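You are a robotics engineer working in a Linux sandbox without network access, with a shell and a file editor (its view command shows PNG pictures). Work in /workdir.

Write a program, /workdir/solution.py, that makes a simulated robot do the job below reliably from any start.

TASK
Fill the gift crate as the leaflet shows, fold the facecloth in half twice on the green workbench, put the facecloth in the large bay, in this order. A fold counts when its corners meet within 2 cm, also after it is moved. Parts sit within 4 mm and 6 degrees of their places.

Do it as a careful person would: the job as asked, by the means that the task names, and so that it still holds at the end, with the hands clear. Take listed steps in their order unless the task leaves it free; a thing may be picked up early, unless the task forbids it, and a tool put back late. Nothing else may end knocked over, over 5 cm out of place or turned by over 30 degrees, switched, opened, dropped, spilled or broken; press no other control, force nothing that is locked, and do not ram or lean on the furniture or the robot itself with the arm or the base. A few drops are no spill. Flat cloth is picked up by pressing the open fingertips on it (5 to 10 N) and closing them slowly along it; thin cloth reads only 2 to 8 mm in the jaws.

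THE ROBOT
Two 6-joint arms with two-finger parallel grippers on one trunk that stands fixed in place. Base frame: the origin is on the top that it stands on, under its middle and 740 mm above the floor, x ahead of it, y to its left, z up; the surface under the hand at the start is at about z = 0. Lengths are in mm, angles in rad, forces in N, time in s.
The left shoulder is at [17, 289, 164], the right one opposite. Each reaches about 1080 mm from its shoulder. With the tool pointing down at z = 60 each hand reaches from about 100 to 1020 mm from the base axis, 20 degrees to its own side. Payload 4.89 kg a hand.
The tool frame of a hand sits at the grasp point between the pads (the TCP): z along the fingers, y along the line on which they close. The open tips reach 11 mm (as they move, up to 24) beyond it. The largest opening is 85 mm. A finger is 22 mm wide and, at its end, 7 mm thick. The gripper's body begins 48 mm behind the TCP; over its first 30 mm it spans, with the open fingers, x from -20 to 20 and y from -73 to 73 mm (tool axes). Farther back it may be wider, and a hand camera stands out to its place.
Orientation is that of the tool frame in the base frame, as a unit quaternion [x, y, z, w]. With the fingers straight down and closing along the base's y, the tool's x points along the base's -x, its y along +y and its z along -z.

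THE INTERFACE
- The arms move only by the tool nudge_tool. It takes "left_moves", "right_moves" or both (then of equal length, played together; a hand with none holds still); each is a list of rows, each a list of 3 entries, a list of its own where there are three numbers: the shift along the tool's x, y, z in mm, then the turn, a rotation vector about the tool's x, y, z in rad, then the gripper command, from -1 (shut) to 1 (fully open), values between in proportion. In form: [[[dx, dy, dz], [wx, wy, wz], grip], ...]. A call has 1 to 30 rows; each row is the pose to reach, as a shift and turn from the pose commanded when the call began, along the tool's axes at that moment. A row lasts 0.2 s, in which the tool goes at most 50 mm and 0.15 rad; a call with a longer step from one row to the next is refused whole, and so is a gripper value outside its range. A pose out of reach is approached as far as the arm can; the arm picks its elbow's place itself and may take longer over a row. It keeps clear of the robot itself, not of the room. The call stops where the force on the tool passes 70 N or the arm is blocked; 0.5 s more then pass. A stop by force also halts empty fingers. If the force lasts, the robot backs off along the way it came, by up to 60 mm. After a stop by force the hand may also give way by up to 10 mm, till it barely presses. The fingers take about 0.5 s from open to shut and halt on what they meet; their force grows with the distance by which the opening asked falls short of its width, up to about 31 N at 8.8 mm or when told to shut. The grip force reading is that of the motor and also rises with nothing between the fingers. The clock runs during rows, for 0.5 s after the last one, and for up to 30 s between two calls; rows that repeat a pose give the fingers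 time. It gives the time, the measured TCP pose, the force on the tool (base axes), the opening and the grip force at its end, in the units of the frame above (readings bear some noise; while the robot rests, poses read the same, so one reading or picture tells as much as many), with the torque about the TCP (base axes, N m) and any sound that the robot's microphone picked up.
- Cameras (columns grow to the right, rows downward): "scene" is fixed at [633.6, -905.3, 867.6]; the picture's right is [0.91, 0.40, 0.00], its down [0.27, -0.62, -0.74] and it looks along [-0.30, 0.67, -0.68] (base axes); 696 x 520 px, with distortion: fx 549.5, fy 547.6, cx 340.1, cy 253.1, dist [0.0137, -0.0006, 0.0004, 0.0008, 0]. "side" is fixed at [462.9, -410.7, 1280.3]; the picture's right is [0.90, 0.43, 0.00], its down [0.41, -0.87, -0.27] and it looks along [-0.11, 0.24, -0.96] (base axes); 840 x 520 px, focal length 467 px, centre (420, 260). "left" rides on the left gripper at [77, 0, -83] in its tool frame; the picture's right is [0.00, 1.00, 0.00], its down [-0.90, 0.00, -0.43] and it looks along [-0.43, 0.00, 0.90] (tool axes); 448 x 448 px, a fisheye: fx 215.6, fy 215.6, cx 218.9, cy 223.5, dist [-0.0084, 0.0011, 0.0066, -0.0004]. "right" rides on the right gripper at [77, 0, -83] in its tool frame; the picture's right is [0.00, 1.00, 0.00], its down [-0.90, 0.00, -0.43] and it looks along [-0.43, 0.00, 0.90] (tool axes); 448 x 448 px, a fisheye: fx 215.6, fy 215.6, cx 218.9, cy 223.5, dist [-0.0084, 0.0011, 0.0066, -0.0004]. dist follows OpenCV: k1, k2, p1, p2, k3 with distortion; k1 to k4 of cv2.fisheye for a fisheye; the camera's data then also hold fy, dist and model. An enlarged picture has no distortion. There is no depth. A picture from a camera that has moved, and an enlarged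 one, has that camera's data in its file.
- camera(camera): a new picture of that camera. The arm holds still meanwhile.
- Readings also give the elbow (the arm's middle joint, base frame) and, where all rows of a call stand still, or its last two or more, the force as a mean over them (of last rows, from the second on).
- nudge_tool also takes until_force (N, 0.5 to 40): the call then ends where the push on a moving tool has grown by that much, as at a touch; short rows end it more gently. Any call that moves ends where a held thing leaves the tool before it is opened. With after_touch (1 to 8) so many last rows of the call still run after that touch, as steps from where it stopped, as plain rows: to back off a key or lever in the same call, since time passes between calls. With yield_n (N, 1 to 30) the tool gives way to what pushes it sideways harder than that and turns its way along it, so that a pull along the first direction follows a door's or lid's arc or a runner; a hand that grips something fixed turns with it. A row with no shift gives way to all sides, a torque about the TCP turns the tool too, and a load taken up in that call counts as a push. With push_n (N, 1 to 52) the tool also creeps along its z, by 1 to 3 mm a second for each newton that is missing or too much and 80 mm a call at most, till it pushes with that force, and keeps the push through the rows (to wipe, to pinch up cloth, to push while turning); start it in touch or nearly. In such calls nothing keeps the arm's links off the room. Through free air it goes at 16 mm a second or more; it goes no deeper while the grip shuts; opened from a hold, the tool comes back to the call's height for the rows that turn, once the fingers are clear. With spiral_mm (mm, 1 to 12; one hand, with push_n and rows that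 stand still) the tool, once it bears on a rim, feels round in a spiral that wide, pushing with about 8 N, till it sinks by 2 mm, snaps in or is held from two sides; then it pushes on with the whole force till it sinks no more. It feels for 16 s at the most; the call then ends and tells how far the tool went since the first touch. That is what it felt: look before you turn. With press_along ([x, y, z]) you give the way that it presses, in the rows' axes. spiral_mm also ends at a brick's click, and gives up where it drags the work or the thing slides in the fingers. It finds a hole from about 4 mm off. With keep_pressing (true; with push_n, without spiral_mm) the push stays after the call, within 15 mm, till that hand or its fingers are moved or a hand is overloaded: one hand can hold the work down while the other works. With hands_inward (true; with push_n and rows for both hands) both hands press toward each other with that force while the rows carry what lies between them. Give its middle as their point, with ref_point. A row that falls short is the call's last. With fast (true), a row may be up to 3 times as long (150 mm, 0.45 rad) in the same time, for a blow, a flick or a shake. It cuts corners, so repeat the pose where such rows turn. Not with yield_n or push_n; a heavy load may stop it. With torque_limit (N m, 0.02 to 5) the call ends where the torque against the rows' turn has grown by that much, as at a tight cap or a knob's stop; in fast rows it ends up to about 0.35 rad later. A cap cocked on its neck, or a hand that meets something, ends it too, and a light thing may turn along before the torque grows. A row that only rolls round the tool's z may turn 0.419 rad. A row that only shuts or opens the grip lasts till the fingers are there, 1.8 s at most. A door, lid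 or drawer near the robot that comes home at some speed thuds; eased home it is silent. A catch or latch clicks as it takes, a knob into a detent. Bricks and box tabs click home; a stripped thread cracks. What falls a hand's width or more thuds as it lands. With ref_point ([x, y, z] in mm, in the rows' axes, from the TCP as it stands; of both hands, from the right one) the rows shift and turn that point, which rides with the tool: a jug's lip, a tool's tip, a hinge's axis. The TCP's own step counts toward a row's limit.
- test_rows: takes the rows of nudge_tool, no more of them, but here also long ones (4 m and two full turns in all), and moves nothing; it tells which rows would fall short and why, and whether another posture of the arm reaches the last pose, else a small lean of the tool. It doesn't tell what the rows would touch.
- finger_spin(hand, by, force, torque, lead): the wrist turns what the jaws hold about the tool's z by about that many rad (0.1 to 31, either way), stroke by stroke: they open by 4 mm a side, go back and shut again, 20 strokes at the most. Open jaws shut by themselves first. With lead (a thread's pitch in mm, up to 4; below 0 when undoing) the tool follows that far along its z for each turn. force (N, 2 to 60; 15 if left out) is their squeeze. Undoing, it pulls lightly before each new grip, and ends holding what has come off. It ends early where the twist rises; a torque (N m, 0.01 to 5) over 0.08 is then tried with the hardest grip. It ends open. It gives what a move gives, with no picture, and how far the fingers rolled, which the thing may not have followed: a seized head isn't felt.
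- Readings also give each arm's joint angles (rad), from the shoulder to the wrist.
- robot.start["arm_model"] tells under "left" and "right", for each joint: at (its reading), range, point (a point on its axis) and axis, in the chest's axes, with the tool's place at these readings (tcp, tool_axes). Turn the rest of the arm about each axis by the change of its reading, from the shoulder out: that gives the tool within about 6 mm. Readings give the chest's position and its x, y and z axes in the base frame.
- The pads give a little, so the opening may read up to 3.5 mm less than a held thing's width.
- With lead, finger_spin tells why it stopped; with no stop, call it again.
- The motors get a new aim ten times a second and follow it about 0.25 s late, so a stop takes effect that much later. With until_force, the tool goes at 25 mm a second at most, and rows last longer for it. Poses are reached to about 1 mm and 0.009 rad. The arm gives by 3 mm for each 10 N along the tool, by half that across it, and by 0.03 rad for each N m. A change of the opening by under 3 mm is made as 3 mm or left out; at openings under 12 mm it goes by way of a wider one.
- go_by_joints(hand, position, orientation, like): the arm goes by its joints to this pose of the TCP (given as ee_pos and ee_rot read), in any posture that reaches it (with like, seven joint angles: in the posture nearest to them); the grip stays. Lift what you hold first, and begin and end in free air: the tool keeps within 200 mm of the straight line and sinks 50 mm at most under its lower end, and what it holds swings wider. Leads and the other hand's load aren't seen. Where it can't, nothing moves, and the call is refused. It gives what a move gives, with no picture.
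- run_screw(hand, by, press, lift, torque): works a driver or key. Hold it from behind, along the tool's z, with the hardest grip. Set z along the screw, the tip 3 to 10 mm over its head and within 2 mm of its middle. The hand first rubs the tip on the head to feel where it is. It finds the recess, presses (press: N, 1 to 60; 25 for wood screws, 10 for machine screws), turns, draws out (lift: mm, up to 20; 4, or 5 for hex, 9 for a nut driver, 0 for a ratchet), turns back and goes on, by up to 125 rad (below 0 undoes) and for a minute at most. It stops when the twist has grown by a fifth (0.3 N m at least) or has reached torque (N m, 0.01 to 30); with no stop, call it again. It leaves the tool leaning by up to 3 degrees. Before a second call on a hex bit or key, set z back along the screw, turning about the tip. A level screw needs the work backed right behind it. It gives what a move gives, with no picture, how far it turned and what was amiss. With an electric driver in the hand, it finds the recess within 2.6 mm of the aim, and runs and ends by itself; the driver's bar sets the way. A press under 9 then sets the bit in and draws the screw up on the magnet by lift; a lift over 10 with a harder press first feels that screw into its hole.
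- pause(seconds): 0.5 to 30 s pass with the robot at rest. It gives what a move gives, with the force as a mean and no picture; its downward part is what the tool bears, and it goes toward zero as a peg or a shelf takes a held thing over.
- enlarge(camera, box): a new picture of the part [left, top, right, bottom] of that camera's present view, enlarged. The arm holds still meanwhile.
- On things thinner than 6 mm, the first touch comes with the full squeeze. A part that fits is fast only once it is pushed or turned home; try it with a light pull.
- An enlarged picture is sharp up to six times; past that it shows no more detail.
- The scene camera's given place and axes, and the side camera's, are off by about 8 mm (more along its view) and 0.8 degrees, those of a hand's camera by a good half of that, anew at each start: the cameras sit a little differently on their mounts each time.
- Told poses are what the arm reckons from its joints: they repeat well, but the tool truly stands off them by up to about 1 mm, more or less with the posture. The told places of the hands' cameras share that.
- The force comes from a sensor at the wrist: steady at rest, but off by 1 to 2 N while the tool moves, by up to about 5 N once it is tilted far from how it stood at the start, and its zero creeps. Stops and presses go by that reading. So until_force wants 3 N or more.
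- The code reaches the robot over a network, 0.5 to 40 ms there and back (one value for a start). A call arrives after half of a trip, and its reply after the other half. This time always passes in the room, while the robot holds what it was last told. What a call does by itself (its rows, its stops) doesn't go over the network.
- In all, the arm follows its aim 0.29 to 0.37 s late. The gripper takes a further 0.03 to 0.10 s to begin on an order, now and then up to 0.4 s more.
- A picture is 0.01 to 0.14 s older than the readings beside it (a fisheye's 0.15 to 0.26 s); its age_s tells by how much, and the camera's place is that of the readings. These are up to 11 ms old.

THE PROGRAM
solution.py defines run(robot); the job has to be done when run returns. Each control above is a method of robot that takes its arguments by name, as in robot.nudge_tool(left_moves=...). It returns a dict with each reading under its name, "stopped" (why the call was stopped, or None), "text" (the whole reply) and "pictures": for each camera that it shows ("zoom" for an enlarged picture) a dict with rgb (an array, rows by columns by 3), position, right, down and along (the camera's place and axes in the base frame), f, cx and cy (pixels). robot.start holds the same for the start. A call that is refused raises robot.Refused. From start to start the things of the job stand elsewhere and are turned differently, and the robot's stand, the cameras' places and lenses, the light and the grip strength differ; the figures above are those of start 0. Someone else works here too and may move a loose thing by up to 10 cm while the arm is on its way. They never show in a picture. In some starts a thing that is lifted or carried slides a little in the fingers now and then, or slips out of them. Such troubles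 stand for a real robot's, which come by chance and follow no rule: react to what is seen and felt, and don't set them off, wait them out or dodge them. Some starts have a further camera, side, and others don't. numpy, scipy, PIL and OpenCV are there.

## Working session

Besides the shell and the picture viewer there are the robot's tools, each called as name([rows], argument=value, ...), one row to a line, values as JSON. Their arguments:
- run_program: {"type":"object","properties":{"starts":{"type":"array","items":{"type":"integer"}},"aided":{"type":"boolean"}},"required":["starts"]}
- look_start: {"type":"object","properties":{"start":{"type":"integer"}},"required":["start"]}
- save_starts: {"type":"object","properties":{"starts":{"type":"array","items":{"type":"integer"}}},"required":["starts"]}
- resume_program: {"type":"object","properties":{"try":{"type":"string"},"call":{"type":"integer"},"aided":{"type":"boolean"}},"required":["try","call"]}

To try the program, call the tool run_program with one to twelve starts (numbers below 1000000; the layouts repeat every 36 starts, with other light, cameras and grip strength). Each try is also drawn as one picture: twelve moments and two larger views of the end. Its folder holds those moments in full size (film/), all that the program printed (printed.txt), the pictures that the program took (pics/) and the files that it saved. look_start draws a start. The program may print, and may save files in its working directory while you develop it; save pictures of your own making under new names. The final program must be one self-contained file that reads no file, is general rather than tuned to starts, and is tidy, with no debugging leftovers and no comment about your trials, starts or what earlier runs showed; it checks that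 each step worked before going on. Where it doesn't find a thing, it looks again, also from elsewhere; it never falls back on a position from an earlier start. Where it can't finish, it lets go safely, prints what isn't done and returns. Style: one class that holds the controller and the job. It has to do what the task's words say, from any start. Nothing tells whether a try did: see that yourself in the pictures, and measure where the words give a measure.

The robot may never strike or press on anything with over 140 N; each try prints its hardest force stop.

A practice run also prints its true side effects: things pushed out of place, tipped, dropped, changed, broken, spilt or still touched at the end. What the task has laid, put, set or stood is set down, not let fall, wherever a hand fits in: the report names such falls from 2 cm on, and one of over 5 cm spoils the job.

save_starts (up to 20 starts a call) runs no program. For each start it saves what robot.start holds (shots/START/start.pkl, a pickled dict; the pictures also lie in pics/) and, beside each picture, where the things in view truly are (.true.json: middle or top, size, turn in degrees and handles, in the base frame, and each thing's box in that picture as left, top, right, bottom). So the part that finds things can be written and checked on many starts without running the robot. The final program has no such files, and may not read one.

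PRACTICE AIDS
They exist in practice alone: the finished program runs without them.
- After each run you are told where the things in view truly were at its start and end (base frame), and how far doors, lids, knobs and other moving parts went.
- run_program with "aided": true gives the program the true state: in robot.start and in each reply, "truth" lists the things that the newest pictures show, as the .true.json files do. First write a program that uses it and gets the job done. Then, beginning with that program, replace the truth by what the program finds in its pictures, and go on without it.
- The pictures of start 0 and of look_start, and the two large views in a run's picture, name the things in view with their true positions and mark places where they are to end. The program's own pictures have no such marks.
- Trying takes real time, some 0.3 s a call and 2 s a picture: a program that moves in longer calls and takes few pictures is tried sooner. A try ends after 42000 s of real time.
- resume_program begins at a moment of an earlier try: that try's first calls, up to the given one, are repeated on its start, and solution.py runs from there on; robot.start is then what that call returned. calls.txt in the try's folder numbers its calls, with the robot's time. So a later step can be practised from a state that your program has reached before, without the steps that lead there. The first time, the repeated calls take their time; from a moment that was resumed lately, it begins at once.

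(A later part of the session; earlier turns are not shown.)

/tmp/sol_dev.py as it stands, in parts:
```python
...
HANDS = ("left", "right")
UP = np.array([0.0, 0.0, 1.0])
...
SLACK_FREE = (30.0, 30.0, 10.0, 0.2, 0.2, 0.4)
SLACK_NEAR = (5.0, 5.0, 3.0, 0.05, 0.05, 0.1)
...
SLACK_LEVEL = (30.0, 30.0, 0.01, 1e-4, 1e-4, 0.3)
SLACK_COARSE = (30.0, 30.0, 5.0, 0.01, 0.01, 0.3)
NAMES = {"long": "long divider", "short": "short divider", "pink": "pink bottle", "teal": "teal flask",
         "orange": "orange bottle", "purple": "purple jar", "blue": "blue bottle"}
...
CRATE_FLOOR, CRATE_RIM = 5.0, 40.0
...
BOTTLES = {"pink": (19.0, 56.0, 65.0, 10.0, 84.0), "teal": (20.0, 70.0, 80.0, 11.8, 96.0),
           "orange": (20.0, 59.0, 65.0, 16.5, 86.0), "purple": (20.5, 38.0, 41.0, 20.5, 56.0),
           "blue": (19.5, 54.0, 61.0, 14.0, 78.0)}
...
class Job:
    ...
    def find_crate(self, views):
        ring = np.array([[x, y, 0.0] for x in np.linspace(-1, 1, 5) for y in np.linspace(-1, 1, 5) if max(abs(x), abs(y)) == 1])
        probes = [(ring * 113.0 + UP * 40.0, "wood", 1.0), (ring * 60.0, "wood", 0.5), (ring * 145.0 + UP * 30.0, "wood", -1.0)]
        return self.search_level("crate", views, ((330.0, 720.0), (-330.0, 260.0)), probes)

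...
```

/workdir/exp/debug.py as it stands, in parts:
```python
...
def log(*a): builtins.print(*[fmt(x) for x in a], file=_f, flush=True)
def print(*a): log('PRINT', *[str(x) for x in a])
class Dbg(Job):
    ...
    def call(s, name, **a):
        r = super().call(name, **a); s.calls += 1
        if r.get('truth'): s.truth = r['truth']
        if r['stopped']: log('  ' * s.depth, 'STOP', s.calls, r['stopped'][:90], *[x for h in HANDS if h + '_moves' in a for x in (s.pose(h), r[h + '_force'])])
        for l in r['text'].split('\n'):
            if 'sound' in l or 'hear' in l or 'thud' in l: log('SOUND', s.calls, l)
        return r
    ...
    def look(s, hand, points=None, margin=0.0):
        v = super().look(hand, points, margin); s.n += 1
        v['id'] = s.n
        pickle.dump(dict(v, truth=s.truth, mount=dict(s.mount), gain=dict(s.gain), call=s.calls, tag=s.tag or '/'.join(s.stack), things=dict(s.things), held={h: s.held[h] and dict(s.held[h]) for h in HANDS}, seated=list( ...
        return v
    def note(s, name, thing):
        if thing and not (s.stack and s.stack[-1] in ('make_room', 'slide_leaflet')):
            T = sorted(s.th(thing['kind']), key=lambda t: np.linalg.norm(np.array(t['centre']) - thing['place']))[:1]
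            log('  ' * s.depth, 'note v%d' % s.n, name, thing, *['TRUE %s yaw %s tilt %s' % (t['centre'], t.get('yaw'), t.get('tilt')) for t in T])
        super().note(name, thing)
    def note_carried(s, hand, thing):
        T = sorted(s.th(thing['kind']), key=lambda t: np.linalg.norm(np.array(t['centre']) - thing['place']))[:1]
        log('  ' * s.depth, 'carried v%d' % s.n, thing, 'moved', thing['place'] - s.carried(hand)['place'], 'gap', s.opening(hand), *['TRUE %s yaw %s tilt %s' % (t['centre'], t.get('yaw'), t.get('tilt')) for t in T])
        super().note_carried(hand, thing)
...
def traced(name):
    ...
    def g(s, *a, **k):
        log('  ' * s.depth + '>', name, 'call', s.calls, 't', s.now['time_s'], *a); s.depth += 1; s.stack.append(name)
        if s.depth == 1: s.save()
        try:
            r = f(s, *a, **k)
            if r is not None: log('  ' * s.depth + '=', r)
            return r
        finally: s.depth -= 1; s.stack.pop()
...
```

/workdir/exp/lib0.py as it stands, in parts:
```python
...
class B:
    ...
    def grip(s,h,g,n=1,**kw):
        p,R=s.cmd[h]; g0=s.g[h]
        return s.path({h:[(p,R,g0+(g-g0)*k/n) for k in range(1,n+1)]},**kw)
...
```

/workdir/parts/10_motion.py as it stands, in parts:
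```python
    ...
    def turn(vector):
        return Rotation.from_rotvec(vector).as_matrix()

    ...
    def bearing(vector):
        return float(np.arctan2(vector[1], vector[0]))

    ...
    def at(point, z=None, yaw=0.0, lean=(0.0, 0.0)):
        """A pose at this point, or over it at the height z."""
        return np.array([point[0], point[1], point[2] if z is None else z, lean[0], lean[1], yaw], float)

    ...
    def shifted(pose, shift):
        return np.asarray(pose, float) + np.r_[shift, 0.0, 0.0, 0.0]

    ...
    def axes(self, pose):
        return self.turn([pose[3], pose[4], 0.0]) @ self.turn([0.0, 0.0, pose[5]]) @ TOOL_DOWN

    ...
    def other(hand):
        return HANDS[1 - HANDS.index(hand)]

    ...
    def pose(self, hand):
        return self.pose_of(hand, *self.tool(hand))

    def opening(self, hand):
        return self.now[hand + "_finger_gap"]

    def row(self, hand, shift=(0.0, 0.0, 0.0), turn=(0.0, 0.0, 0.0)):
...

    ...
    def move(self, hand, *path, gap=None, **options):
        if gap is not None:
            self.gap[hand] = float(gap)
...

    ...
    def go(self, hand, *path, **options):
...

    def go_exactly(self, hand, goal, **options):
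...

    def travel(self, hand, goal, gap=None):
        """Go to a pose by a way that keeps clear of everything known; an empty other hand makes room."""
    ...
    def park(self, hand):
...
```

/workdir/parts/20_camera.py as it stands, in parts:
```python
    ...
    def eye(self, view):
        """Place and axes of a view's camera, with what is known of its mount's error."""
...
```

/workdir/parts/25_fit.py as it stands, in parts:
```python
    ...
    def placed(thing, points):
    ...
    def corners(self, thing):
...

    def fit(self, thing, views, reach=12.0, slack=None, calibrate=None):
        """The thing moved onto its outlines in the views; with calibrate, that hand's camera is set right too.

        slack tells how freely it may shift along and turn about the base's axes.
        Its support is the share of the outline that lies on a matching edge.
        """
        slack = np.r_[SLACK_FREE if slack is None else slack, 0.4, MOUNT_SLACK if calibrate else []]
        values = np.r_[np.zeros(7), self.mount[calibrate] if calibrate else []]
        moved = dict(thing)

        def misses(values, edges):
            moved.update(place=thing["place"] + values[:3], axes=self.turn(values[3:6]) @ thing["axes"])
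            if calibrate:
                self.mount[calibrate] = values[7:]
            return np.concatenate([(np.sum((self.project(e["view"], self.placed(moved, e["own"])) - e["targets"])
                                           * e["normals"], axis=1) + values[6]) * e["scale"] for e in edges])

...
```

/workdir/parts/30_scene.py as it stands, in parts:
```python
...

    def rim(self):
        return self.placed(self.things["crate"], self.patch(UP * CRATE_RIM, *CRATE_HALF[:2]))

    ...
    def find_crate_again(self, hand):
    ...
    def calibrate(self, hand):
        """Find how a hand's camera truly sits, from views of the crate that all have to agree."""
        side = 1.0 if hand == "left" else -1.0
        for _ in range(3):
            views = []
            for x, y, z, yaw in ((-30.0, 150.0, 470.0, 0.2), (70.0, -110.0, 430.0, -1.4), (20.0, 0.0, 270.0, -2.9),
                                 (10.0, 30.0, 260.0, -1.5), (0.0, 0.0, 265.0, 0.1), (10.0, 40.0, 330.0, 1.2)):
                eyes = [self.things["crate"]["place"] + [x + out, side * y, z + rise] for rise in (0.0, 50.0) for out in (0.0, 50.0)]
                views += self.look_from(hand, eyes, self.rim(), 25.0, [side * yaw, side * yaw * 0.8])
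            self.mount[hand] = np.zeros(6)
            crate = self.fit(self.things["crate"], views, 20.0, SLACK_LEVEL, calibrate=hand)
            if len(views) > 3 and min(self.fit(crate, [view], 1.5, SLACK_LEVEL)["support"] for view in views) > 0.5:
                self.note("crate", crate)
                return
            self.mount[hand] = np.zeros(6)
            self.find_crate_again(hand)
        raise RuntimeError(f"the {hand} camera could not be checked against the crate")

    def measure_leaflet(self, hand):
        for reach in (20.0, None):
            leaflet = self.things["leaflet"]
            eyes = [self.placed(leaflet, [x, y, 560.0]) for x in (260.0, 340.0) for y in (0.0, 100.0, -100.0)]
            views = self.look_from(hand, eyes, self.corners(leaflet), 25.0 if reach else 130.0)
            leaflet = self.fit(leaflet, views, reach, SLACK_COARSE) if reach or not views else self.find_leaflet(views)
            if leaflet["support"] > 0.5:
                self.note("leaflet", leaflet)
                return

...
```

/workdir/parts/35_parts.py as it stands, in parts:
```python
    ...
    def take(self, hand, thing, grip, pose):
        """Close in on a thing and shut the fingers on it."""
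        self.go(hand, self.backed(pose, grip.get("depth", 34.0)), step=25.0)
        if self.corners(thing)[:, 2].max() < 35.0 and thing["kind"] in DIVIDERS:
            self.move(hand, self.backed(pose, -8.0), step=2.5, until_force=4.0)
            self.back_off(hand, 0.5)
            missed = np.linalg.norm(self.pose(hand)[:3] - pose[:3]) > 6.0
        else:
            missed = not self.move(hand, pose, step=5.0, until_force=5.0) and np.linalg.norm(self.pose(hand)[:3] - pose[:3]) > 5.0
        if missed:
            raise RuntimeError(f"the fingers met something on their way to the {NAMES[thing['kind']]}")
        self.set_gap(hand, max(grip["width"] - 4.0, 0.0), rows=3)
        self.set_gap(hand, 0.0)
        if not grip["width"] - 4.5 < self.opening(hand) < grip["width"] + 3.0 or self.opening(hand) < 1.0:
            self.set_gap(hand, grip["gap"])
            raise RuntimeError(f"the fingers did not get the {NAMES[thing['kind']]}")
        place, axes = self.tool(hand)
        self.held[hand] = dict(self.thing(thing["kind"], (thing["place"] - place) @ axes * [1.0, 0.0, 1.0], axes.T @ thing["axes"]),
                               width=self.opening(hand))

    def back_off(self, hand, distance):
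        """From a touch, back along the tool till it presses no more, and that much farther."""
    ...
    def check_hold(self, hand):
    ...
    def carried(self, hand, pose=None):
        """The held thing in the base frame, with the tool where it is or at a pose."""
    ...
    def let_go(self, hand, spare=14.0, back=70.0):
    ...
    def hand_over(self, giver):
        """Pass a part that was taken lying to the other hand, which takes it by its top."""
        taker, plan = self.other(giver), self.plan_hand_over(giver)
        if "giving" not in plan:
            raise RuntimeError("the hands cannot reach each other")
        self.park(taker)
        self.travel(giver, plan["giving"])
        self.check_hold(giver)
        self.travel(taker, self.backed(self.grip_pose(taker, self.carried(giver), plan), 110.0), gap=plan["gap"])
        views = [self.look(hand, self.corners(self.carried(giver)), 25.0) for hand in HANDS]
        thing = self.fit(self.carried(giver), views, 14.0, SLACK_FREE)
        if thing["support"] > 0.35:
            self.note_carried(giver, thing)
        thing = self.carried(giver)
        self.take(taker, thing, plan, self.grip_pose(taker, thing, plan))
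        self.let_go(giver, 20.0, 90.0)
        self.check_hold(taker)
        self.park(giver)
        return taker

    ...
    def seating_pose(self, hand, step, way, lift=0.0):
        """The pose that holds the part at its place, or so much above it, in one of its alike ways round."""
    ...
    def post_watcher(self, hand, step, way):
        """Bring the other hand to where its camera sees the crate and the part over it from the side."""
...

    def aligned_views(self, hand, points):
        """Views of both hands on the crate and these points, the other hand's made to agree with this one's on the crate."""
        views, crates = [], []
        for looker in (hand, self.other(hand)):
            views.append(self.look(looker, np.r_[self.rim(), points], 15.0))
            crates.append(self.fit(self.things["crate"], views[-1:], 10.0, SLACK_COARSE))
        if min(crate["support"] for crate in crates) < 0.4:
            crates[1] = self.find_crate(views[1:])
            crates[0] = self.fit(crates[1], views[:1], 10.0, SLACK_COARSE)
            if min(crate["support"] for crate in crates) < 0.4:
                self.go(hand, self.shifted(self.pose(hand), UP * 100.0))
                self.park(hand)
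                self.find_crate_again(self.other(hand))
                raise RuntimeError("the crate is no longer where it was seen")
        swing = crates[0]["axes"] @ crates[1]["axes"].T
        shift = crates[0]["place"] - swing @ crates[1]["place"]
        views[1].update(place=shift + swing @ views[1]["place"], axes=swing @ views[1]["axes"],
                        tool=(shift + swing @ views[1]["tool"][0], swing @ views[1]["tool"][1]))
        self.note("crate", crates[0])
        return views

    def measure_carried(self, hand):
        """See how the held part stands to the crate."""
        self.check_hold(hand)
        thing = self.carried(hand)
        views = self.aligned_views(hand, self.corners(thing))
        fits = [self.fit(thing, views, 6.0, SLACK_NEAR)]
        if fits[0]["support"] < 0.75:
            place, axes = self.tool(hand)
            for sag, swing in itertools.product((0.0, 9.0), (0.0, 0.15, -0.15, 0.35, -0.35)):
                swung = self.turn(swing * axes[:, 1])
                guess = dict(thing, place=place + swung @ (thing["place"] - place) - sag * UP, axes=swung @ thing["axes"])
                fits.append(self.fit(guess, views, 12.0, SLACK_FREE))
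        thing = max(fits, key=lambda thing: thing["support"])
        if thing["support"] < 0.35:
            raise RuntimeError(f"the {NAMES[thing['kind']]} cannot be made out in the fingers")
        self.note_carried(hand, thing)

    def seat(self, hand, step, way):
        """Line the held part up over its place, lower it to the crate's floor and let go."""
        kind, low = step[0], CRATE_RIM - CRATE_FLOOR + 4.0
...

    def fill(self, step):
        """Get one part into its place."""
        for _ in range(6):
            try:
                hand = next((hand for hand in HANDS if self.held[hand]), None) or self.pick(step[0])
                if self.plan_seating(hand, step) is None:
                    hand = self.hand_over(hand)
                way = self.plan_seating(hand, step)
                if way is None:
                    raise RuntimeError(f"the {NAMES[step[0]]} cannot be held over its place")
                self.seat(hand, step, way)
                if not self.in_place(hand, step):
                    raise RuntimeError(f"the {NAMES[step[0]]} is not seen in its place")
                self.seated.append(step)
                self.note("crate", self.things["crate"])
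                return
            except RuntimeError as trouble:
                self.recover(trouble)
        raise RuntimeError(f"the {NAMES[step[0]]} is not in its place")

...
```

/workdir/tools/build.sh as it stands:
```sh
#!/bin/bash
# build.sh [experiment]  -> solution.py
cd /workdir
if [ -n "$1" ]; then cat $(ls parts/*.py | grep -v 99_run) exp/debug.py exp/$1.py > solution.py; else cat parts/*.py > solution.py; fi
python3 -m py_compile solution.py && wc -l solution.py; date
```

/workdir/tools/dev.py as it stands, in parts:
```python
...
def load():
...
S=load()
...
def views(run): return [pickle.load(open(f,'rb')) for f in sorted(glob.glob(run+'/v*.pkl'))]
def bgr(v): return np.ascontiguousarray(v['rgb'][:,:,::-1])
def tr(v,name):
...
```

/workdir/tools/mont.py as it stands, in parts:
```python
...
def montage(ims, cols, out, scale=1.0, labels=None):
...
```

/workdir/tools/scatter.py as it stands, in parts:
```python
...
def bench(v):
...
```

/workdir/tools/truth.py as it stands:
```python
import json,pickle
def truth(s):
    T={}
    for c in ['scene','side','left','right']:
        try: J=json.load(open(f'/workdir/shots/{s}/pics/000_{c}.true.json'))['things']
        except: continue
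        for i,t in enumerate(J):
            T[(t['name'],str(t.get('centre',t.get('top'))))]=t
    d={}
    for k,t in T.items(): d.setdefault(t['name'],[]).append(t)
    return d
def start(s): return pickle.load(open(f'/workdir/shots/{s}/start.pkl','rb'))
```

run_program(starts=[4], aided=true)

```text
start 4: the program ran to its end; ended at 74 s after 36 calls; force stops 0; side effects: none; picture: runs/010_start4/film.png
truly, at the start (base frame, mm): pine gift crate middle [554.0, 58.0, 20.0], turned 89.0 degrees; long divider middle [550.0, -133.0, 26.0], turned 180.0 degrees; short divider middle [649.0, -190.0, 26.0], turned 90.0 degrees; short divider middle [583.0, -190.0, 26.0], turned 90.0 degrees; short divider middle [517.0, -190.0, 26.0], turned 90.0 degrees; short divider middle [451.0, -190.0, 26.0], turned 90.0 degrees; pink serum bottle middle [519.0, -402.0, 42.0], turned 133.0 degrees; teal toner flask middle [665.0, -301.0, 56.0], turned 161.0 degrees; orange sun lotion bottle middle [649.0, -413.0, 43.0], turned -71.0 degrees; purple night cream jar middle [316.0, -283.0, 28.0], turned 38.0 degrees; blue cleanser bottle middle [600.0, -260.0, 47.0], turned 180.0 degrees; facecloth middle [524.0, 447.0, 25.0], its own corners [[507.0, 374.0, 3.0], [570.0, 452.0, 3.0], [510.0, 599.0, 3.0], [492.0, 371.0, 3.0]], 29% lying open; green workbench top [350.0, 130.0, 0.0], turned 90.0 degrees; large bay top [581.0, 57.0, 5.0], turned 89.0 degrees; board of gift parts middle [550.0, -230.0, 8.0], turned 90.0 degrees; gift set leaflet middle [235.0, 39.0, 133.0], turned 82.0 degrees
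truly, at the end (base frame, mm): pine gift crate middle [554.0, 58.0, 20.0], turned 89.0 degrees; long divider middle [550.0, -133.0, 26.0], turned 180.0 degrees; short divider middle [649.0, -190.0, 26.0], turned 90.0 degrees; short divider middle [583.0, -190.0, 26.0], turned 90.0 degrees; short divider middle [517.0, -190.0, 26.0], turned 90.0 degrees; short divider middle [451.0, -190.0, 26.0], turned 90.0 degrees; pink serum bottle middle [519.0, -402.0, 42.0], turned 133.0 degrees; teal toner flask middle [665.0, -301.0, 56.0], turned 161.0 degrees; orange sun lotion bottle middle [649.0, -413.0, 43.0], turned -71.0 degrees; purple night cream jar middle [316.0, -283.0, 28.0], turned 38.0 degrees; blue cleanser bottle middle [600.0, -260.0, 47.0], turned 180.0 degrees; facecloth middle [524.0, 447.0, 25.0], its own corners [[507.0, 374.0, 3.0], [570.0, 452.0, 3.0], [510.0, 599.0, 3.0], [492.0, 371.0, 3.0]], 29% lying open; green workbench top [350.0, 130.0, 0.0], turned 90.0 degrees; large bay top [581.0, 57.0, 5.0], turned 89.0 degrees; board of gift parts middle [550.0, -230.0, 8.0], turned 90.0 degrees
```

```bash
cd /workdir; tail -12 runs/010_start4/log.txt | cut -c1-200; ls runs/010_start4/v*.pkl | tail -1; cd tools; python3 -c "
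from truth import *
for n,l in truth(4).items(): print(n,l[0].get('size'))"
```

```text
   note v15 short 9 short@[582.7, -192.6, 18.1] z[-0.054, -0.013, 0.998] yaw88.2 sup0.69 TRUE [583.0, -190.0, 26.0] yaw 90.0 tilt 0
pink 0 1
pink 0 0
teal 1 0
teal 1 0
orange 2 0
orange 2 0
purple 3 0
purple 3 0
blue 4 0
blue 4 0
END 36 74.4
runs/010_start4/v016.pkl
pine gift crate [258.0, 252.0, 40.0]
long divider [245.0, 11.0, 36.0]
short divider [45.0, 4.0, 36.0]
pink serum bottle [38.0, 38.0, 84.0]
teal toner flask [40.0, 40.0, 96.0]
orange sun lotion bottle [40.0, 40.0, 86.0]
purple night cream jar [41.0, 41.0, 56.0]
blue cleanser bottle [39.0, 39.0, 78.0]
facecloth None
green workbench [1190.0, 790.0]
large bay [242.0, 184.0]
board of gift parts [220.0, 270.0, 16.0]
gift set leaflet [420.0, 193.0, 265.0]
```

```bash
cd /workdir/tools; cat > t_lying.py <<'E'
from dev import *
ims=[]
for s in (0,5,9,11,12,13,20,29,32,34,35):
    run=f'../runs/008_start{s}'
    for v in views(run):
        if v['tag'].split()[0] in S.BOTTLES:
            t=tr(v,v['tag'])
            if t and t[0]['tilt']>45: print(s,v['id'],v['tag'],t[0]['centre'],t[0]['yaw'],t[0]['tilt']); im=bgr(v); cv2.putText(im,f"{s} {v['id']}",(3,20),0,.7,(0,0,255),2); ims.append(im)
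im=bgr(pickle.load(open('../runs/010_start4/v016.pkl','rb'))); ims.append(im)
montage(ims,3,'../view/a.png',0.9)
E
python3 t_lying.py; for s in $(seq 0 35); do python3 -c "
from truth import *
print($s,[n.split()[0] for n,l in truth($s).items() if n.split()[0] in 'pink teal orange purple blue' and l[0]['tilt']>8],end=' ')"; done
```

```text
35 19 orange sun lotion bottle [368.0, -212.0, 20.0] 79.0 90
0 ['purple'] 1 ['orange'] 2 ['pink'] 3 [] 4 [] 5 ['pink'] 6 [] 7 [] 8 [] 9 [] 10 ['orange', 'purple'] 11 ['teal', 'orange'] 12 [] 13 [] 14 [] 15 [] 16 [] 17 [] 18 ['purple'] 19 [] 20 ['pink'] 21 [] 22 [] 23 [] 24 [] 25 [] 26 [] 27 [] 28 [] 29 ['teal', 'purple'] 30 ['orange'] 31 [] 32 ['pink', 'purple'] 33 [] 34 [] 35 ['orange'] 
```

View /workdir/view/a.png

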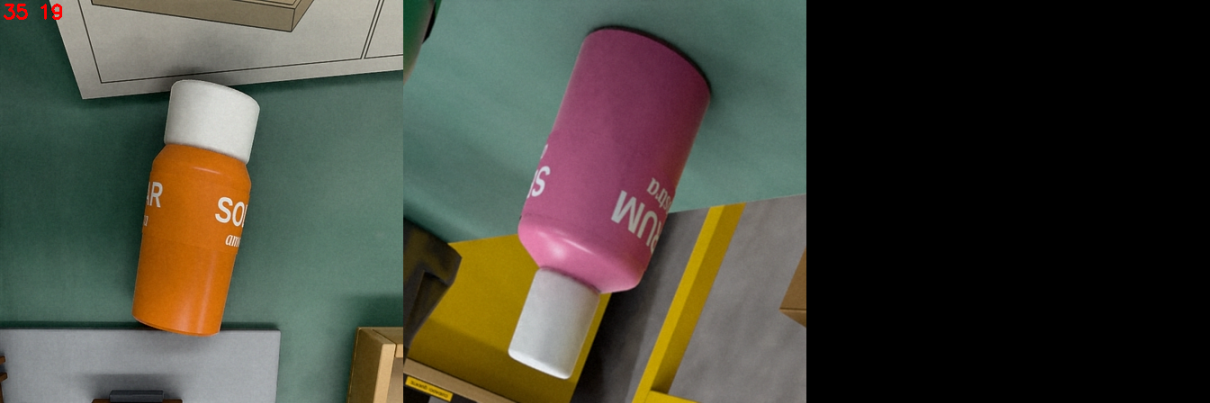

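```bash
cd /workdir/tools; cat > t_leaf.py <<'E'
from dev import *
ims=[]
for s in (0,34):
    for v in views(f'../runs/008_start{s}'):
        if v['tag']=='leaflet': ims.append(bgr(v))
ims.append(bgr(pickle.load(open('../runs/009_start4/v007.pkl','rb'))))
montage(ims[:2],2,'../view/a.png',1.5)
E
python3 t_leaf.py; ls ../view ../pics | head -30
```

```text
../pics:

../view:
a.png
```

View /workdir/view/a.png

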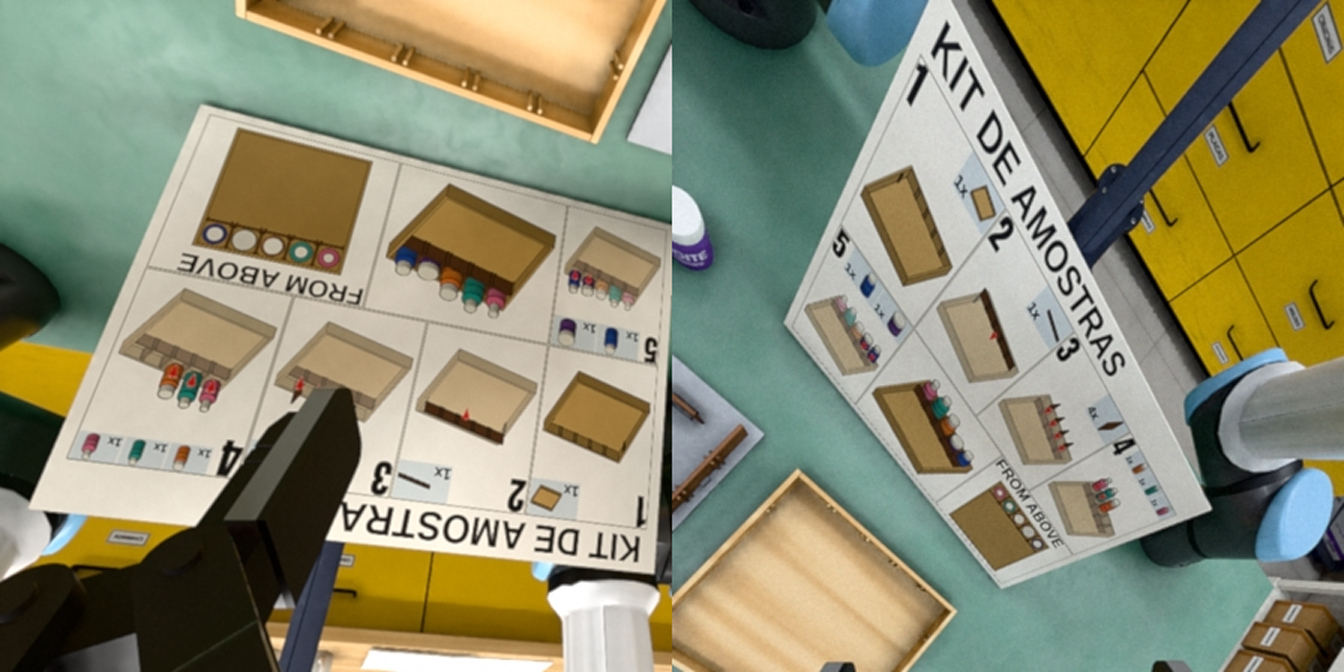

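```bash
cd /workdir && python3 - <<'E'
p='parts/25_fit.py'; s=open(p).read()
s=s.replace('def fit(self, thing, views, reach=12.0, slack=None, calibrate=None):','def fit(self, thing, views, reach=12.0, slack=None, calibrate=None, frame=np.eye(3)):')
s=s.replace("slack tells how freely it may shift along and turn about the base's axes.","slack tells how freely it may shift along and turn about the axes of the frame.")
s=s.replace('moved.update(place=thing["place"] + values[:3], axes=self.turn(values[3:6]) @ thing["axes"])','moved.update(place=thing["place"] + frame @ values[:3], axes=self.turn(frame @ values[3:6]) @ thing["axes"])')
open(p,'w').write(s)

p='parts/30_scene.py'; s=open(p).read()
s=s.replace('''    def rim(self):''','''    def levelled(self, thing):
        """A crate or leaflet set flat on the bench."""
        return dict(thing, place=thing["place"] * [1.0, 1.0, 0.0], axes=self.turn(UP * self.bearing(thing["axes"][:, 0])))

    def rim(self):''')
s=s.replace('crate = self.fit(self.things["crate"], views, 20.0, SLACK_LEVEL, calibrate=hand)','crate = self.fit(self.levelled(self.things["crate"]), views, 20.0, SLACK_LEVEL, calibrate=hand)')
s=s.replace('''            if leaflet["support"] > 0.5:
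                self.note("leaflet", leaflet)''','''            if leaflet["support"] > 0.5:
                self.note("leaflet", self.levelled(self.fit(self.levelled(leaflet), views, 12.0, SLACK_LEVEL)))''')
open(p,'w').write(s)

p='parts/35_parts.py'; s=open(p).read()
s=s.replace('''        place, axes = self.tool(hand)
        self.held[hand] = dict(self.thing(thing["kind"], (thing["place"] - place) @ axes * [1.0, 0.0, 1.0], axes.T @ thing["axes"]),
                               width=self.opening(hand))
''','''        place, axes = self.tool(hand)
        squared = self.turn(np.cross(axes.T @ thing["axes"] @ grip["axes"][:, 1], [0.0, 1.0, 0.0])) @ axes.T @ thing["axes"]
        pinch = (self.placed(thing, grip["place"]) - place) @ axes * [1.0, 0.0, 1.0]
        self.held[hand] = dict(self.thing(thing["kind"], pinch - squared @ grip["place"], squared), width=self.opening(hand))
''')
a=s.index("    def aligned_views"); b=s.index("    def fill(self")
s=s[:a]+'''    def aligned_views(self, hand, points):
        """Close views of both hands on these points, the other hand's made to agree with this one's on the crate."""
        lookers = (hand, self.other(hand))
        wide = [self.look(looker, self.rim(), 15.0) for looker in lookers]
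        crates = [self.fit(self.things["crate"], [view], 10.0, SLACK_COARSE) for view in wide]
        if min(crate["support"] for crate in crates) < 0.5:
            crates[1] = self.find_crate(wide[1:])
            crates[0] = self.fit(crates[1], wide[:1], 10.0, SLACK_COARSE)
            if min(crate["support"] for crate in crates) < 0.4:
                self.go(hand, self.shifted(self.pose(hand), UP * 100.0))
                self.park(hand)
                self.find_crate_again(self.other(hand))
                raise RuntimeError("the crate is no longer where it was seen")
        self.note("crate", crates[0])
        views = [self.look(looker, points, 14.0) for looker in lookers]
        swing = crates[0]["axes"] @ crates[1]["axes"].T
        shift = crates[0]["place"] - swing @ crates[1]["place"]
        views[1].update(place=shift + swing @ views[1]["place"], axes=swing @ views[1]["axes"],
                        tool=(shift + swing @ views[1]["tool"][0], swing @ views[1]["tool"][1]))
        return views

    def fit_carried(self, hand, views):
        """Find the held part in views. Between the pads it can only slide and swing."""
        thing, (place, axes) = self.carried(hand), self.tool(hand)
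        slack = (8.0, 3.0, 8.0, 0.001, 0.2, 0.01 if thing["kind"] == "long" else 0.001)
        fits = [self.fit(thing, views, 6.0, slack, frame=axes)]
        if fits[0]["support"] < 0.7:
            for sag, swing in itertools.product((0.0, 9.0), (0.0, 0.15, -0.15, 0.35, -0.35)):
                swung = self.turn(swing * axes[:, 1])
                guess = dict(thing, place=place + swung @ (thing["place"] - place) - sag * UP, axes=swung @ thing["axes"])
                fits.append(self.fit(guess, views, 12.0, slack, frame=axes))
        thing = max(fits, key=lambda thing: thing["support"] + 0.05 * (thing is fits[0]))
        if thing["support"] > 0.3:
            self.note_carried(hand, thing)
        return thing["support"] > 0.3

    def measure_carried(self, hand):
        """See how the held part stands to the crate."""
        self.check_hold(hand)
        if not self.fit_carried(hand, self.aligned_views(hand, self.corners(self.carried(hand)))):
            raise RuntimeError(f"the {NAMES[self.held[hand]['kind']]} cannot be made out in the fingers")

    def seat(self, hand, step, way):
        """Line the held part up over its place, lower it to the crate's floor and let go."""
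        kind, low = step[0], CRATE_RIM - CRATE_FLOOR + 4.0
        self.post_watcher(hand, step, way)
        self.travel(hand, self.seating_pose(hand, step, way, 100.0 if kind in BOTTLES else 62.0))
        self.measure_carried(hand)
        for attempt in range(4):
            for _ in range(3):
                goal = self.seating_pose(hand, step, way, low)
                self.go(hand, self.at(goal, max(goal[2] + 3.0, self.pose(hand)[2] - 5.0), goal[5], goal[3:5]), goal, step=15.0)
                if kind in BOTTLES and not attempt:
                    break
                self.go_exactly(hand, goal)
                self.measure_carried(hand)
                goal = self.seating_pose(hand, step, way, low)
                if np.abs(self.corners(self.carried(hand, goal)) - self.corners(self.carried(hand))).max() < 2.0:
                    break
            self.go_exactly(hand, goal)
            if self.lower(hand, step, way):
                break
            self.go(hand, self.shifted(self.pose(hand), UP * (goal[2] + 6.0 - self.pose(hand)[2])), step=10.0)
            self.measure_carried(hand)
        else:
            raise RuntimeError(f"the {NAMES[kind]} does not go into its place")
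        self.let_go(hand, 12.0, 100.0)

    def lower(self, hand, step, way):
        """Lower the part till it touches, a divider feeling for its slots; True if it reaches the crate's floor."""
        floor = self.seating_pose(hand, step, way)

        def above_floor():
            return self.pose(hand)[2] - floor[2]

        free = self.move(hand, self.shifted(self.pose(hand), -14.0 * UP), step=1.5, until_force=4.0)
        for _ in range(0 if free or step[0] in BOTTLES else 3):
            before = above_floor()
            self.call("nudge_tool", **{hand + "_moves": [self.row(hand)] * 3}, push_n=8.0, spiral_mm=2.0,
                      press_along=(-self.tool(hand)[1][2]).tolist())
            free = above_floor() < 20.0
            if free or above_floor() > before - 1.5:
                break
        if free and above_floor() > 0.5:
            self.move(hand, self.shifted(self.pose(hand), -(above_floor() + 5.0) * UP), step=2.5, until_force=6.0)
        return above_floor() < 2.5

    def in_place(self, hand, step):
        """Whether a part that has been let go is seen at its place."""
        goal = dict(self.goal(step), **{"hidden below": CRATE_RIM - 2.0})
        views = self.aligned_views(hand, self.corners(goal))
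        goal.update(self.goal(step))
        thing = self.fit(goal, views, 5.0, SLACK_NEAR)
        top = UP * (goal["place"][2] - CRATE_FLOOR - self.things["crate"]["place"][2])
        return thing["support"] > 0.3 and np.abs(self.placed(thing, top) - self.placed(goal, top)).max() < 3.5

'''+s[b:]
s=s.replace('''        views = [self.look(hand, self.corners(self.carried(giver)), 25.0) for hand in HANDS]
        thing = self.fit(self.carried(giver), views, 14.0, SLACK_FREE)
        if thing["support"] > 0.35:
            self.note_carried(giver, thing)
''','''        self.fit_carried(giver, [self.look(hand, self.corners(self.carried(giver)), 25.0) for hand in HANDS])
''')
open(p,'w').write(s)
p='exp/debug.py'; s=open(p).read()
s=s.replace("log('  ' * s.depth + '>', name, 'call', s.calls, 't', s.now['time_s'], *a);","log('  ' * s.depth + '>', name, 'call', s.calls, 't', s.now['time_s'], *a, *([s.pose(a[0])] if name == 'lower' else []));")
s=s.replace("r['stopped'][:90]","r['stopped'][r['stopped'].find(':') + 1:][:50]")
open(p,'w').write(s)
E
tools/build.sh e1
```

```text
1460 solution.py
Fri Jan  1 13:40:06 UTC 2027
```

run_program(starts=[0,4,5,12], aided=true)

```text
start 0: the program ran to its end; ended at 105 s after 51 calls; force stops 0; side effects: gift long is still touched; picture: runs/011_start0/film.png
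truly, at the start (base frame, mm): pine gift crate middle [515.0, -50.0, 20.0], turned 90.0 degrees; long divider middle [558.0, -242.0, 26.0], turned -179.0 degrees; short divider middle [599.0, -290.0, 26.0], turned 90.0 degrees; short divider middle [533.0, -290.0, 26.0], turned 90.0 degrees; short divider middle [467.0, -290.0, 26.0], turned 90.0 degrees; short divider middle [401.0, -290.0, 26.0], turned 90.0 degrees; pink serum bottle middle [607.0, -397.0, 50.0], turned -24.0 degrees; teal toner flask middle [308.0, -471.0, 48.0], turned 42.0 degrees; orange sun lotion bottle middle [299.0, -379.0, 43.0], turned -149.0 degrees; purple night cream jar middle [397.0, -500.0, 21.0], turned -3.0 degrees; blue cleanser bottle middle [550.0, -360.0, 47.0], turned 180.0 degrees; facecloth middle [432.0, 234.0, 25.0], its own corners [[378.0, 186.0, 3.0], [482.0, 209.0, 3.0], [506.0, 363.0, 3.0], [335.0, 197.0, 4.0]], 29% lying open; green workbench top [300.0, 30.0, 0.0], turned 90.0 degrees; large bay top [542.0, -50.0, 5.0], turned 90.0 degrees; board of gift parts middle [500.0, -330.0, 8.0], turned 90.0 degrees; gift set leaflet middle [212.0, -105.0, 133.0], turned 80.0 degrees
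truly, at the end (base frame, mm): pine gift crate middle [515.0, -50.0, 20.0], turned 90.0 degrees; long divider middle [557.0, -240.0, 182.0], turned 180.0 degrees; short divider middle [599.0, -290.0, 26.0], turned 90.0 degrees; short divider middle [533.0, -290.0, 26.0], turned 90.0 degrees; short divider middle [467.0, -290.0, 26.0], turned 90.0 degrees; short divider middle [401.0, -290.0, 26.0], turned 90.0 degrees; pink serum bottle middle [607.0, -397.0, 50.0], turned -24.0 degrees; teal toner flask middle [308.0, -471.0, 48.0], turned 42.0 degrees; orange sun lotion bottle middle [299.0, -379.0, 43.0], turned -149.0 degrees; purple night cream jar middle [397.0, -500.0, 21.0], turned -3.0 degrees; blue cleanser bottle middle [550.0, -360.0, 47.0], turned -180.0 degrees; facecloth middle [432.0, 234.0, 25.0], its own corners [[378.0, 186.0, 3.0], [482.0, 209.0, 3.0], [506.0, 363.0, 3.0], [335.0, 197.0, 4.0]], 29% lying open; green workbench top [300.0, 30.0, 0.0], turned 90.0 degrees; large bay top [542.0, -50.0, 5.0], turned 90.0 degrees; board of gift parts middle [500.0, -330.0, 8.0], turned 90.0 degrees; gift set leaflet middle [238.0, -14.0, 133.0], turned 78.0 degrees

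start 4: the program ran to its end; ended at 493 s after 366 calls; force stops 1, the hardest at 90 N; side effects: none; picture: runs/011_start4/film.png
truly, at the start (base frame, mm): pine gift crate middle [554.0, 58.0, 20.0], turned 89.0 degrees; long divider middle [550.0, -133.0, 26.0], turned 180.0 degrees; short divider middle [649.0, -190.0, 26.0], turned 90.0 degrees; short divider middle [583.0, -190.0, 26.0], turned 90.0 degrees; short divider middle [517.0, -190.0, 26.0], turned 90.0 degrees; short divider middle [451.0, -190.0, 26.0], turned 90.0 degrees; pink serum bottle middle [519.0, -402.0, 42.0], turned 133.0 degrees; teal toner flask middle [665.0, -301.0, 56.0], turned 161.0 degrees; orange sun lotion bottle middle [649.0, -413.0, 43.0], turned -71.0 degrees; purple night cream jar middle [316.0, -283.0, 28.0], turned 38.0 degrees; blue cleanser bottle middle [600.0, -260.0, 47.0], turned 180.0 degrees; facecloth middle [524.0, 447.0, 25.0], its own corners [[507.0, 374.0, 3.0], [570.0, 452.0, 3.0], [510.0, 599.0, 3.0], [492.0, 371.0, 3.0]], 29% lying open; green workbench top [350.0, 130.0, 0.0], turned 90.0 degrees; large bay top [581.0, 57.0, 5.0], turned 89.0 degrees; board of gift parts middle [550.0, -230.0, 8.0], turned 90.0 degrees; gift set leaflet middle [235.0, 39.0, 133.0], turned 82.0 degrees
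truly, at the end (base frame, mm): pine gift crate middle [554.0, 56.0, 20.0], turned 88.0 degrees; long divider middle [482.0, 57.0, 23.0], turned -92.0 degrees; short divider middle [460.0, 132.0, 23.0], turned 178.0 degrees; short divider middle [458.0, 83.0, 23.0], turned -2.0 degrees; short divider middle [456.0, 33.0, 23.0], turned -1.0 degrees; short divider middle [456.0, -17.0, 23.0], turned -1.0 degrees; pink serum bottle middle [454.0, -43.0, 47.0], turned -124.0 degrees; teal toner flask middle [456.0, 9.0, 53.0], turned -120.0 degrees; orange sun lotion bottle middle [458.0, 58.0, 48.0], turned 16.0 degrees; purple night cream jar middle [459.0, 107.0, 33.0], turned 134.0 degrees; blue cleanser bottle middle [460.0, 157.0, 44.0], turned -100.0 degrees; facecloth middle [524.0, 447.0, 25.0], its own corners [[507.0, 374.0, 3.0], [570.0, 452.0, 3.0], [510.0, 599.0, 3.0], [492.0, 371.0, 3.0]], 29% lying open; green workbench top [350.0, 130.0, 0.0], turned 90.0 degrees; large bay top [581.0, 55.0, 5.0], turned 88.0 degrees; gift set leaflet middle [235.0, 39.0, 133.0], turned 82.0 degrees; board of gift parts middle [550.0, -230.0, 8.0], turned 90.0 degrees

start 5: the program ran to its end; ended at 558 s after 404 calls; force stops 0; side effects: none; picture: runs/011_start5/film.png
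truly, at the start (base frame, mm): pine gift crate middle [563.0, 11.0, 20.0], turned 85.0 degrees; long divider middle [573.0, -150.0, 6.0], turned -180.0 degrees; short divider middle [649.0, -240.0, 26.0], turned 90.0 degrees; short divider middle [583.0, -240.0, 26.0], turned 90.0 degrees; short divider middle [517.0, -240.0, 26.0], turned 90.0 degrees; short divider middle [451.0, -240.0, 26.0], turned 90.0 degrees; pink serum bottle middle [522.0, -456.0, 19.0], turned 2.0 degrees; teal toner flask middle [378.0, -285.0, 48.0], turned 164.0 degrees; orange sun lotion bottle middle [691.0, -449.0, 43.0], turned -2.0 degrees; purple night cream jar middle [352.0, -376.0, 28.0], turned -89.0 degrees; blue cleanser bottle middle [600.0, -310.0, 47.0], turned 180.0 degrees; facecloth middle [534.0, 371.0, 26.0], its own corners [[511.0, 305.0, 3.0], [582.0, 380.0, 3.0], [539.0, 527.0, 3.0], [499.0, 303.0, 3.0]], 28% lying open; green workbench top [350.0, 80.0, 0.0], turned 90.0 degrees; large bay top [589.0, 9.0, 5.0], turned 85.0 degrees; board of gift parts middle [550.0, -280.0, 8.0], turned 90.0 degrees
truly, at the end (base frame, mm): pine gift crate middle [561.0, 11.0, 20.0], turned 84.0 degrees; long divider middle [490.0, 18.0, 23.0], turned 84.0 degrees; short divider middle [473.0, 95.0, 23.0], turned -6.0 degrees; short divider middle [462.0, -4.0, 23.0], turned 174.0 degrees; short divider middle [457.0, -54.0, 23.0], turned -7.0 degrees; short divider middle [467.0, 46.0, 23.0], turned -6.0 degrees; pink serum bottle middle [455.0, -78.0, 47.0], turned -27.0 degrees; teal toner flask middle [459.0, -28.0, 53.0], turned -119.0 degrees; orange sun lotion bottle middle [465.0, 20.0, 48.0], turned 110.0 degrees; purple night cream jar middle [470.0, 71.0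, 33.0], turned 22.0 degrees; blue cleanser bottle middle [475.0, 120.0, 44.0], turned -88.0 degrees; facecloth middle [534.0, 371.0, 26.0], its own corners [[511.0, 305.0, 3.0], [582.0, 380.0, 3.0], [539.0, 527.0, 3.0], [499.0, 303.0, 3.0]], 28% lying open; green workbench top [350.0, 80.0, 0.0], turned 90.0 degrees; large bay top [588.0, 8.0, 5.0], turned 84.0 degrees; gift set leaflet middle [222.0, -21.0, 133.0], turned 85.0 degrees; board of gift parts middle [550.0, -280.0, 8.0], turned 90.0 degrees

start 12: the program ran to its end; ended at 549 s after 367 calls; force stops 0; side effects: none; picture: runs/011_start12/film.png
truly, at the start (base frame, mm): pine gift crate middle [494.0, -37.0, 20.0], turned 90.0 degrees; long divider middle [666.0, -150.0, 18.0], turned 87.0 degrees; short divider middle [599.0, -290.0, 26.0], turned 90.0 degrees; short divider middle [533.0, -290.0, 26.0], turned 90.0 degrees; short divider middle [467.0, -290.0, 26.0], turned 90.0 degrees; short divider middle [401.0, -290.0, 26.0], turned 90.0 degrees; pink serum bottle middle [271.0, -334.0, 42.0], turned -158.0 degrees; teal toner flask middle [483.0, -362.0, 56.0], turned -149.0 degrees; orange sun lotion bottle middle [497.0, -503.0, 43.0], turned 52.0 degrees; purple night cream jar middle [222.0, -421.0, 28.0], turned -55.0 degrees; blue cleanser bottle middle [550.0, -360.0, 47.0], turned -180.0 degrees; facecloth middle [453.0, 342.0, 25.0], its own corners [[407.0, 288.0, 3.0], [499.0, 324.0, 3.0], [508.0, 479.0, 3.0], [377.0, 290.0, 3.0]], 28% lying open; green workbench top [300.0, 30.0, 0.0], turned 90.0 degrees; large bay top [521.0, -37.0, 5.0], turned 90.0 degrees; board of gift parts middle [500.0, -330.0, 8.0], turned 90.0 degrees; gift set leaflet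 middle [197.0, -71.0, 133.0], turned 88.0 degrees
truly, at the end (base frame, mm): pine gift crate middle [496.0, -37.0, 20.0], turned 90.0 degrees; long divider middle [425.0, -37.0, 23.0], turned 90.0 degrees; short divider middle [399.0, 38.0, 23.0], turned -180.0 degrees; short divider middle [400.0, -63.0, 23.0], turned -179.0 degrees; short divider middle [400.0, -13.0, 23.0], turned -179.0 degrees; short divider middle [401.0, -113.0, 23.0], turned -180.0 degrees; pink serum bottle middle [400.0, -137.0, 47.0], turned -58.0 degrees; teal toner flask middle [401.0, -87.0, 53.0], turned -41.0 degrees; orange sun lotion bottle middle [400.0, -38.0, 48.0], turned 169.0 degrees; purple night cream jar middle [222.0, -421.0, 28.0], turned -55.0 degrees; blue cleanser bottle middle [552.0, -360.0, 47.0], turned 180.0 degrees; facecloth middle [453.0, 342.0, 25.0], its own corners [[407.0, 288.0, 3.0], [499.0, 324.0, 3.0], [508.0, 479.0, 3.0], [377.0, 290.0, 3.0]], 28% lying open; green workbench top [300.0, 30.0, 0.0], turned 90.0 degrees; large bay top [523.0, -37.0, 5.0], turned 90.0 degrees; board of gift parts middle [503.0, -330.0, 8.0], turned 90.0 degrees; gift set leaflet middle [220.0, -1.0, 133.0], turned 87.0 degrees
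```

```bash
cd /workdir
for s in 0 4 5 12; do echo "=== $s"; grep -E "PRINT|Error|SOUND|END|STOP.*(70 N|block|left the)|slide_leaf" runs/011_start$s/log.txt | cut -c1-200 | uniq | head -20; done
```

```text
=== 0
  > slide_leaflet call 32 t 61.1 [25.0, 90.0, 0.0]
PRINT Trying again: no clear way for the left arm
    raise RuntimeError(f"the {NAMES[step[0]]} is not in its place")
RuntimeError: the long divider is not in its place
END 51 104.8
=== 4
PRINT Trying again: the right arm was stopped: stopped in row 4 (right hand): the force on the tool passed its limit at 90 N (the readings are from after the stop); the commanded pose is now the measu
PRINT Trying again: the blue bottle slipped out of the fingers
END 366 493.1
=== 5
PRINT Trying again: the short divider is no longer where it was seen
END 404 557.5
=== 12
  > slide_leaflet call 42 t 81.6 [25.0, 70.0, 0.0]
PRINT Trying again: the fingers did not get the purple jar
    raise RuntimeError(f"the {NAMES[step[0]]} is not in its place")
RuntimeError: the purple jar is not in its place
END 367 548.8
```

```bash
cd /workdir && for s in 4 5 12; do echo "=== $s"; grep -E -A4 "> lower" runs/011_start$s/log.txt | grep -E "lower|STOP|= " | sed -E 's/ +/ /g; s/the force on the tool changed by as much as was a/touch/; s/it sank and bears again, or is held from two side/sank/; s/ right| call [0-9]+//g' | awk '/lower/{printf "\n"} {printf "%s", $0}' | grep -E "long|short" | sed -E 's/\[-?[0-9.]+, -?[0-9.]+, -?[0-9.]+\]//g; s/, -?0\.0[0-9]?, -?0\.0[0-9]?//g' | cut -c1-260; done
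```

```text
=== 4
 > lower t 100.3 ['long', -72.0, 0.0, 1.57] 1 [481.7, 59.0, 73.0, 1.54] STOP 62 touch [482.3, 59.1, 67.1, 1.54]  STOP 63 sank [482.1, 57.3, 32.0, 1.55]  = True
 > lower t 140.9 ['short', -97.0, -75.0, 0.0] 0 [451.5, -17.7, 80.9, -0.03] STOP 98 touch [451.9, -17.5, 42.3, -0.03]  = True
 > lower t 178.8 ['short', -97.0, -25.0, 0.0] 0 [455.9, 32.7, 79.3, -0.03] STOP 133 touch [455.5, 32.7, 41.6, -0.03]  = True
 > lower t 222.2 ['short', -97.0, 25.0, 0.0] 0 [459.2, 82.6, 75.9, -0.02] STOP 168 touch [459.3, 82.7, 37.7, -0.02]  = True
 > lower t 260.1 ['short', -97.0, 75.0, 0.0] 1 [459.9, 132.7, 78.1, -0.03] STOP 202 touch [459.2, 133.4, 71.7, -0.03]  = True
=== 5
 > lower t 126.8 left ['long', -72.0, 0.0, 1.57] 3 [491.3, 16.0, 82.8, -1.66] STOP 75 touch [491.1, 16.1, 66.4, -1.66]  = False
 > lower t 139.7 left ['long', -72.0, 0.0, 1.57] 3 [489.9, 13.3, 82.8, 0.1, -0.01, -1.67] STOP 92 touch [490.4, 13.6, 74.9, -1.67]  STOP 93 sank [489.4, 14.7, 39.1, 0.12, -0.01, -1.68]  = True
 > lower t 217.3 ['short', -97.0, -75.0, 0.0] 0 [455.5, -54.6, 80.6, -0.12] STOP 139 touch [455.3, -54.4, 41.5, -0.12]  = True
 > lower t 253.8 ['short', -97.0, -25.0, 0.0] 1 [463.3, -4.8, 78.7, -0.11] STOP 174 touch [462.8, -4.5, 41.0, -0.11]  = True
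 > lower t 291.4 ['short', -97.0, 25.0, 0.0] 0 [465.6, 46.5, 79.6, -0.11] STOP 209 touch [466.1, 46.2, 41.5, -0.11]  = True
 > lower t 328.0 ['short', -97.0, 75.0, 0.0] 0 [471.0, 95.4, 80.2, -0.11] STOP 244 touch [471.2, 95.8, 41.1, -0.11]  = True
=== 12
 > lower t 158.8 ['long', -72.0, 0.0, 1.57] 0 [421.3, -36.7, 81.3, 1.57] STOP 79 touch [421.9, -36.3, 42.3, 1.57]  = True
 > lower t 196.1 ['short', -97.0, -75.0, 0.0] 1 [397.9, -112.1, 79.9, -0.0] STOP 114 touch [397.6, -112.3, 41.9, -0.0]  = True
 > lower t 232.2 ['short', -97.0, -25.0, 0.0] 1 [398.1, -62.1, 81.3, -0.0] STOP 148 touch [398.2, -62.2, 77.5, -0.0]  = True
 > lower t 284.8 ['short', -97.0, 25.0, 0.0] 1 [397.3, -13.0, 79.8, 0.0] STOP 183 touch [397.6, -13.0, 73.1, 0.0]  = True
 > lower t 337.6 ['short', -97.0, 75.0, 0.0] 1 [398.7, 37.5, 82.2, 0.0] STOP 217 touch [398.7, 37.3, 43.3, 0.0]  = True
```

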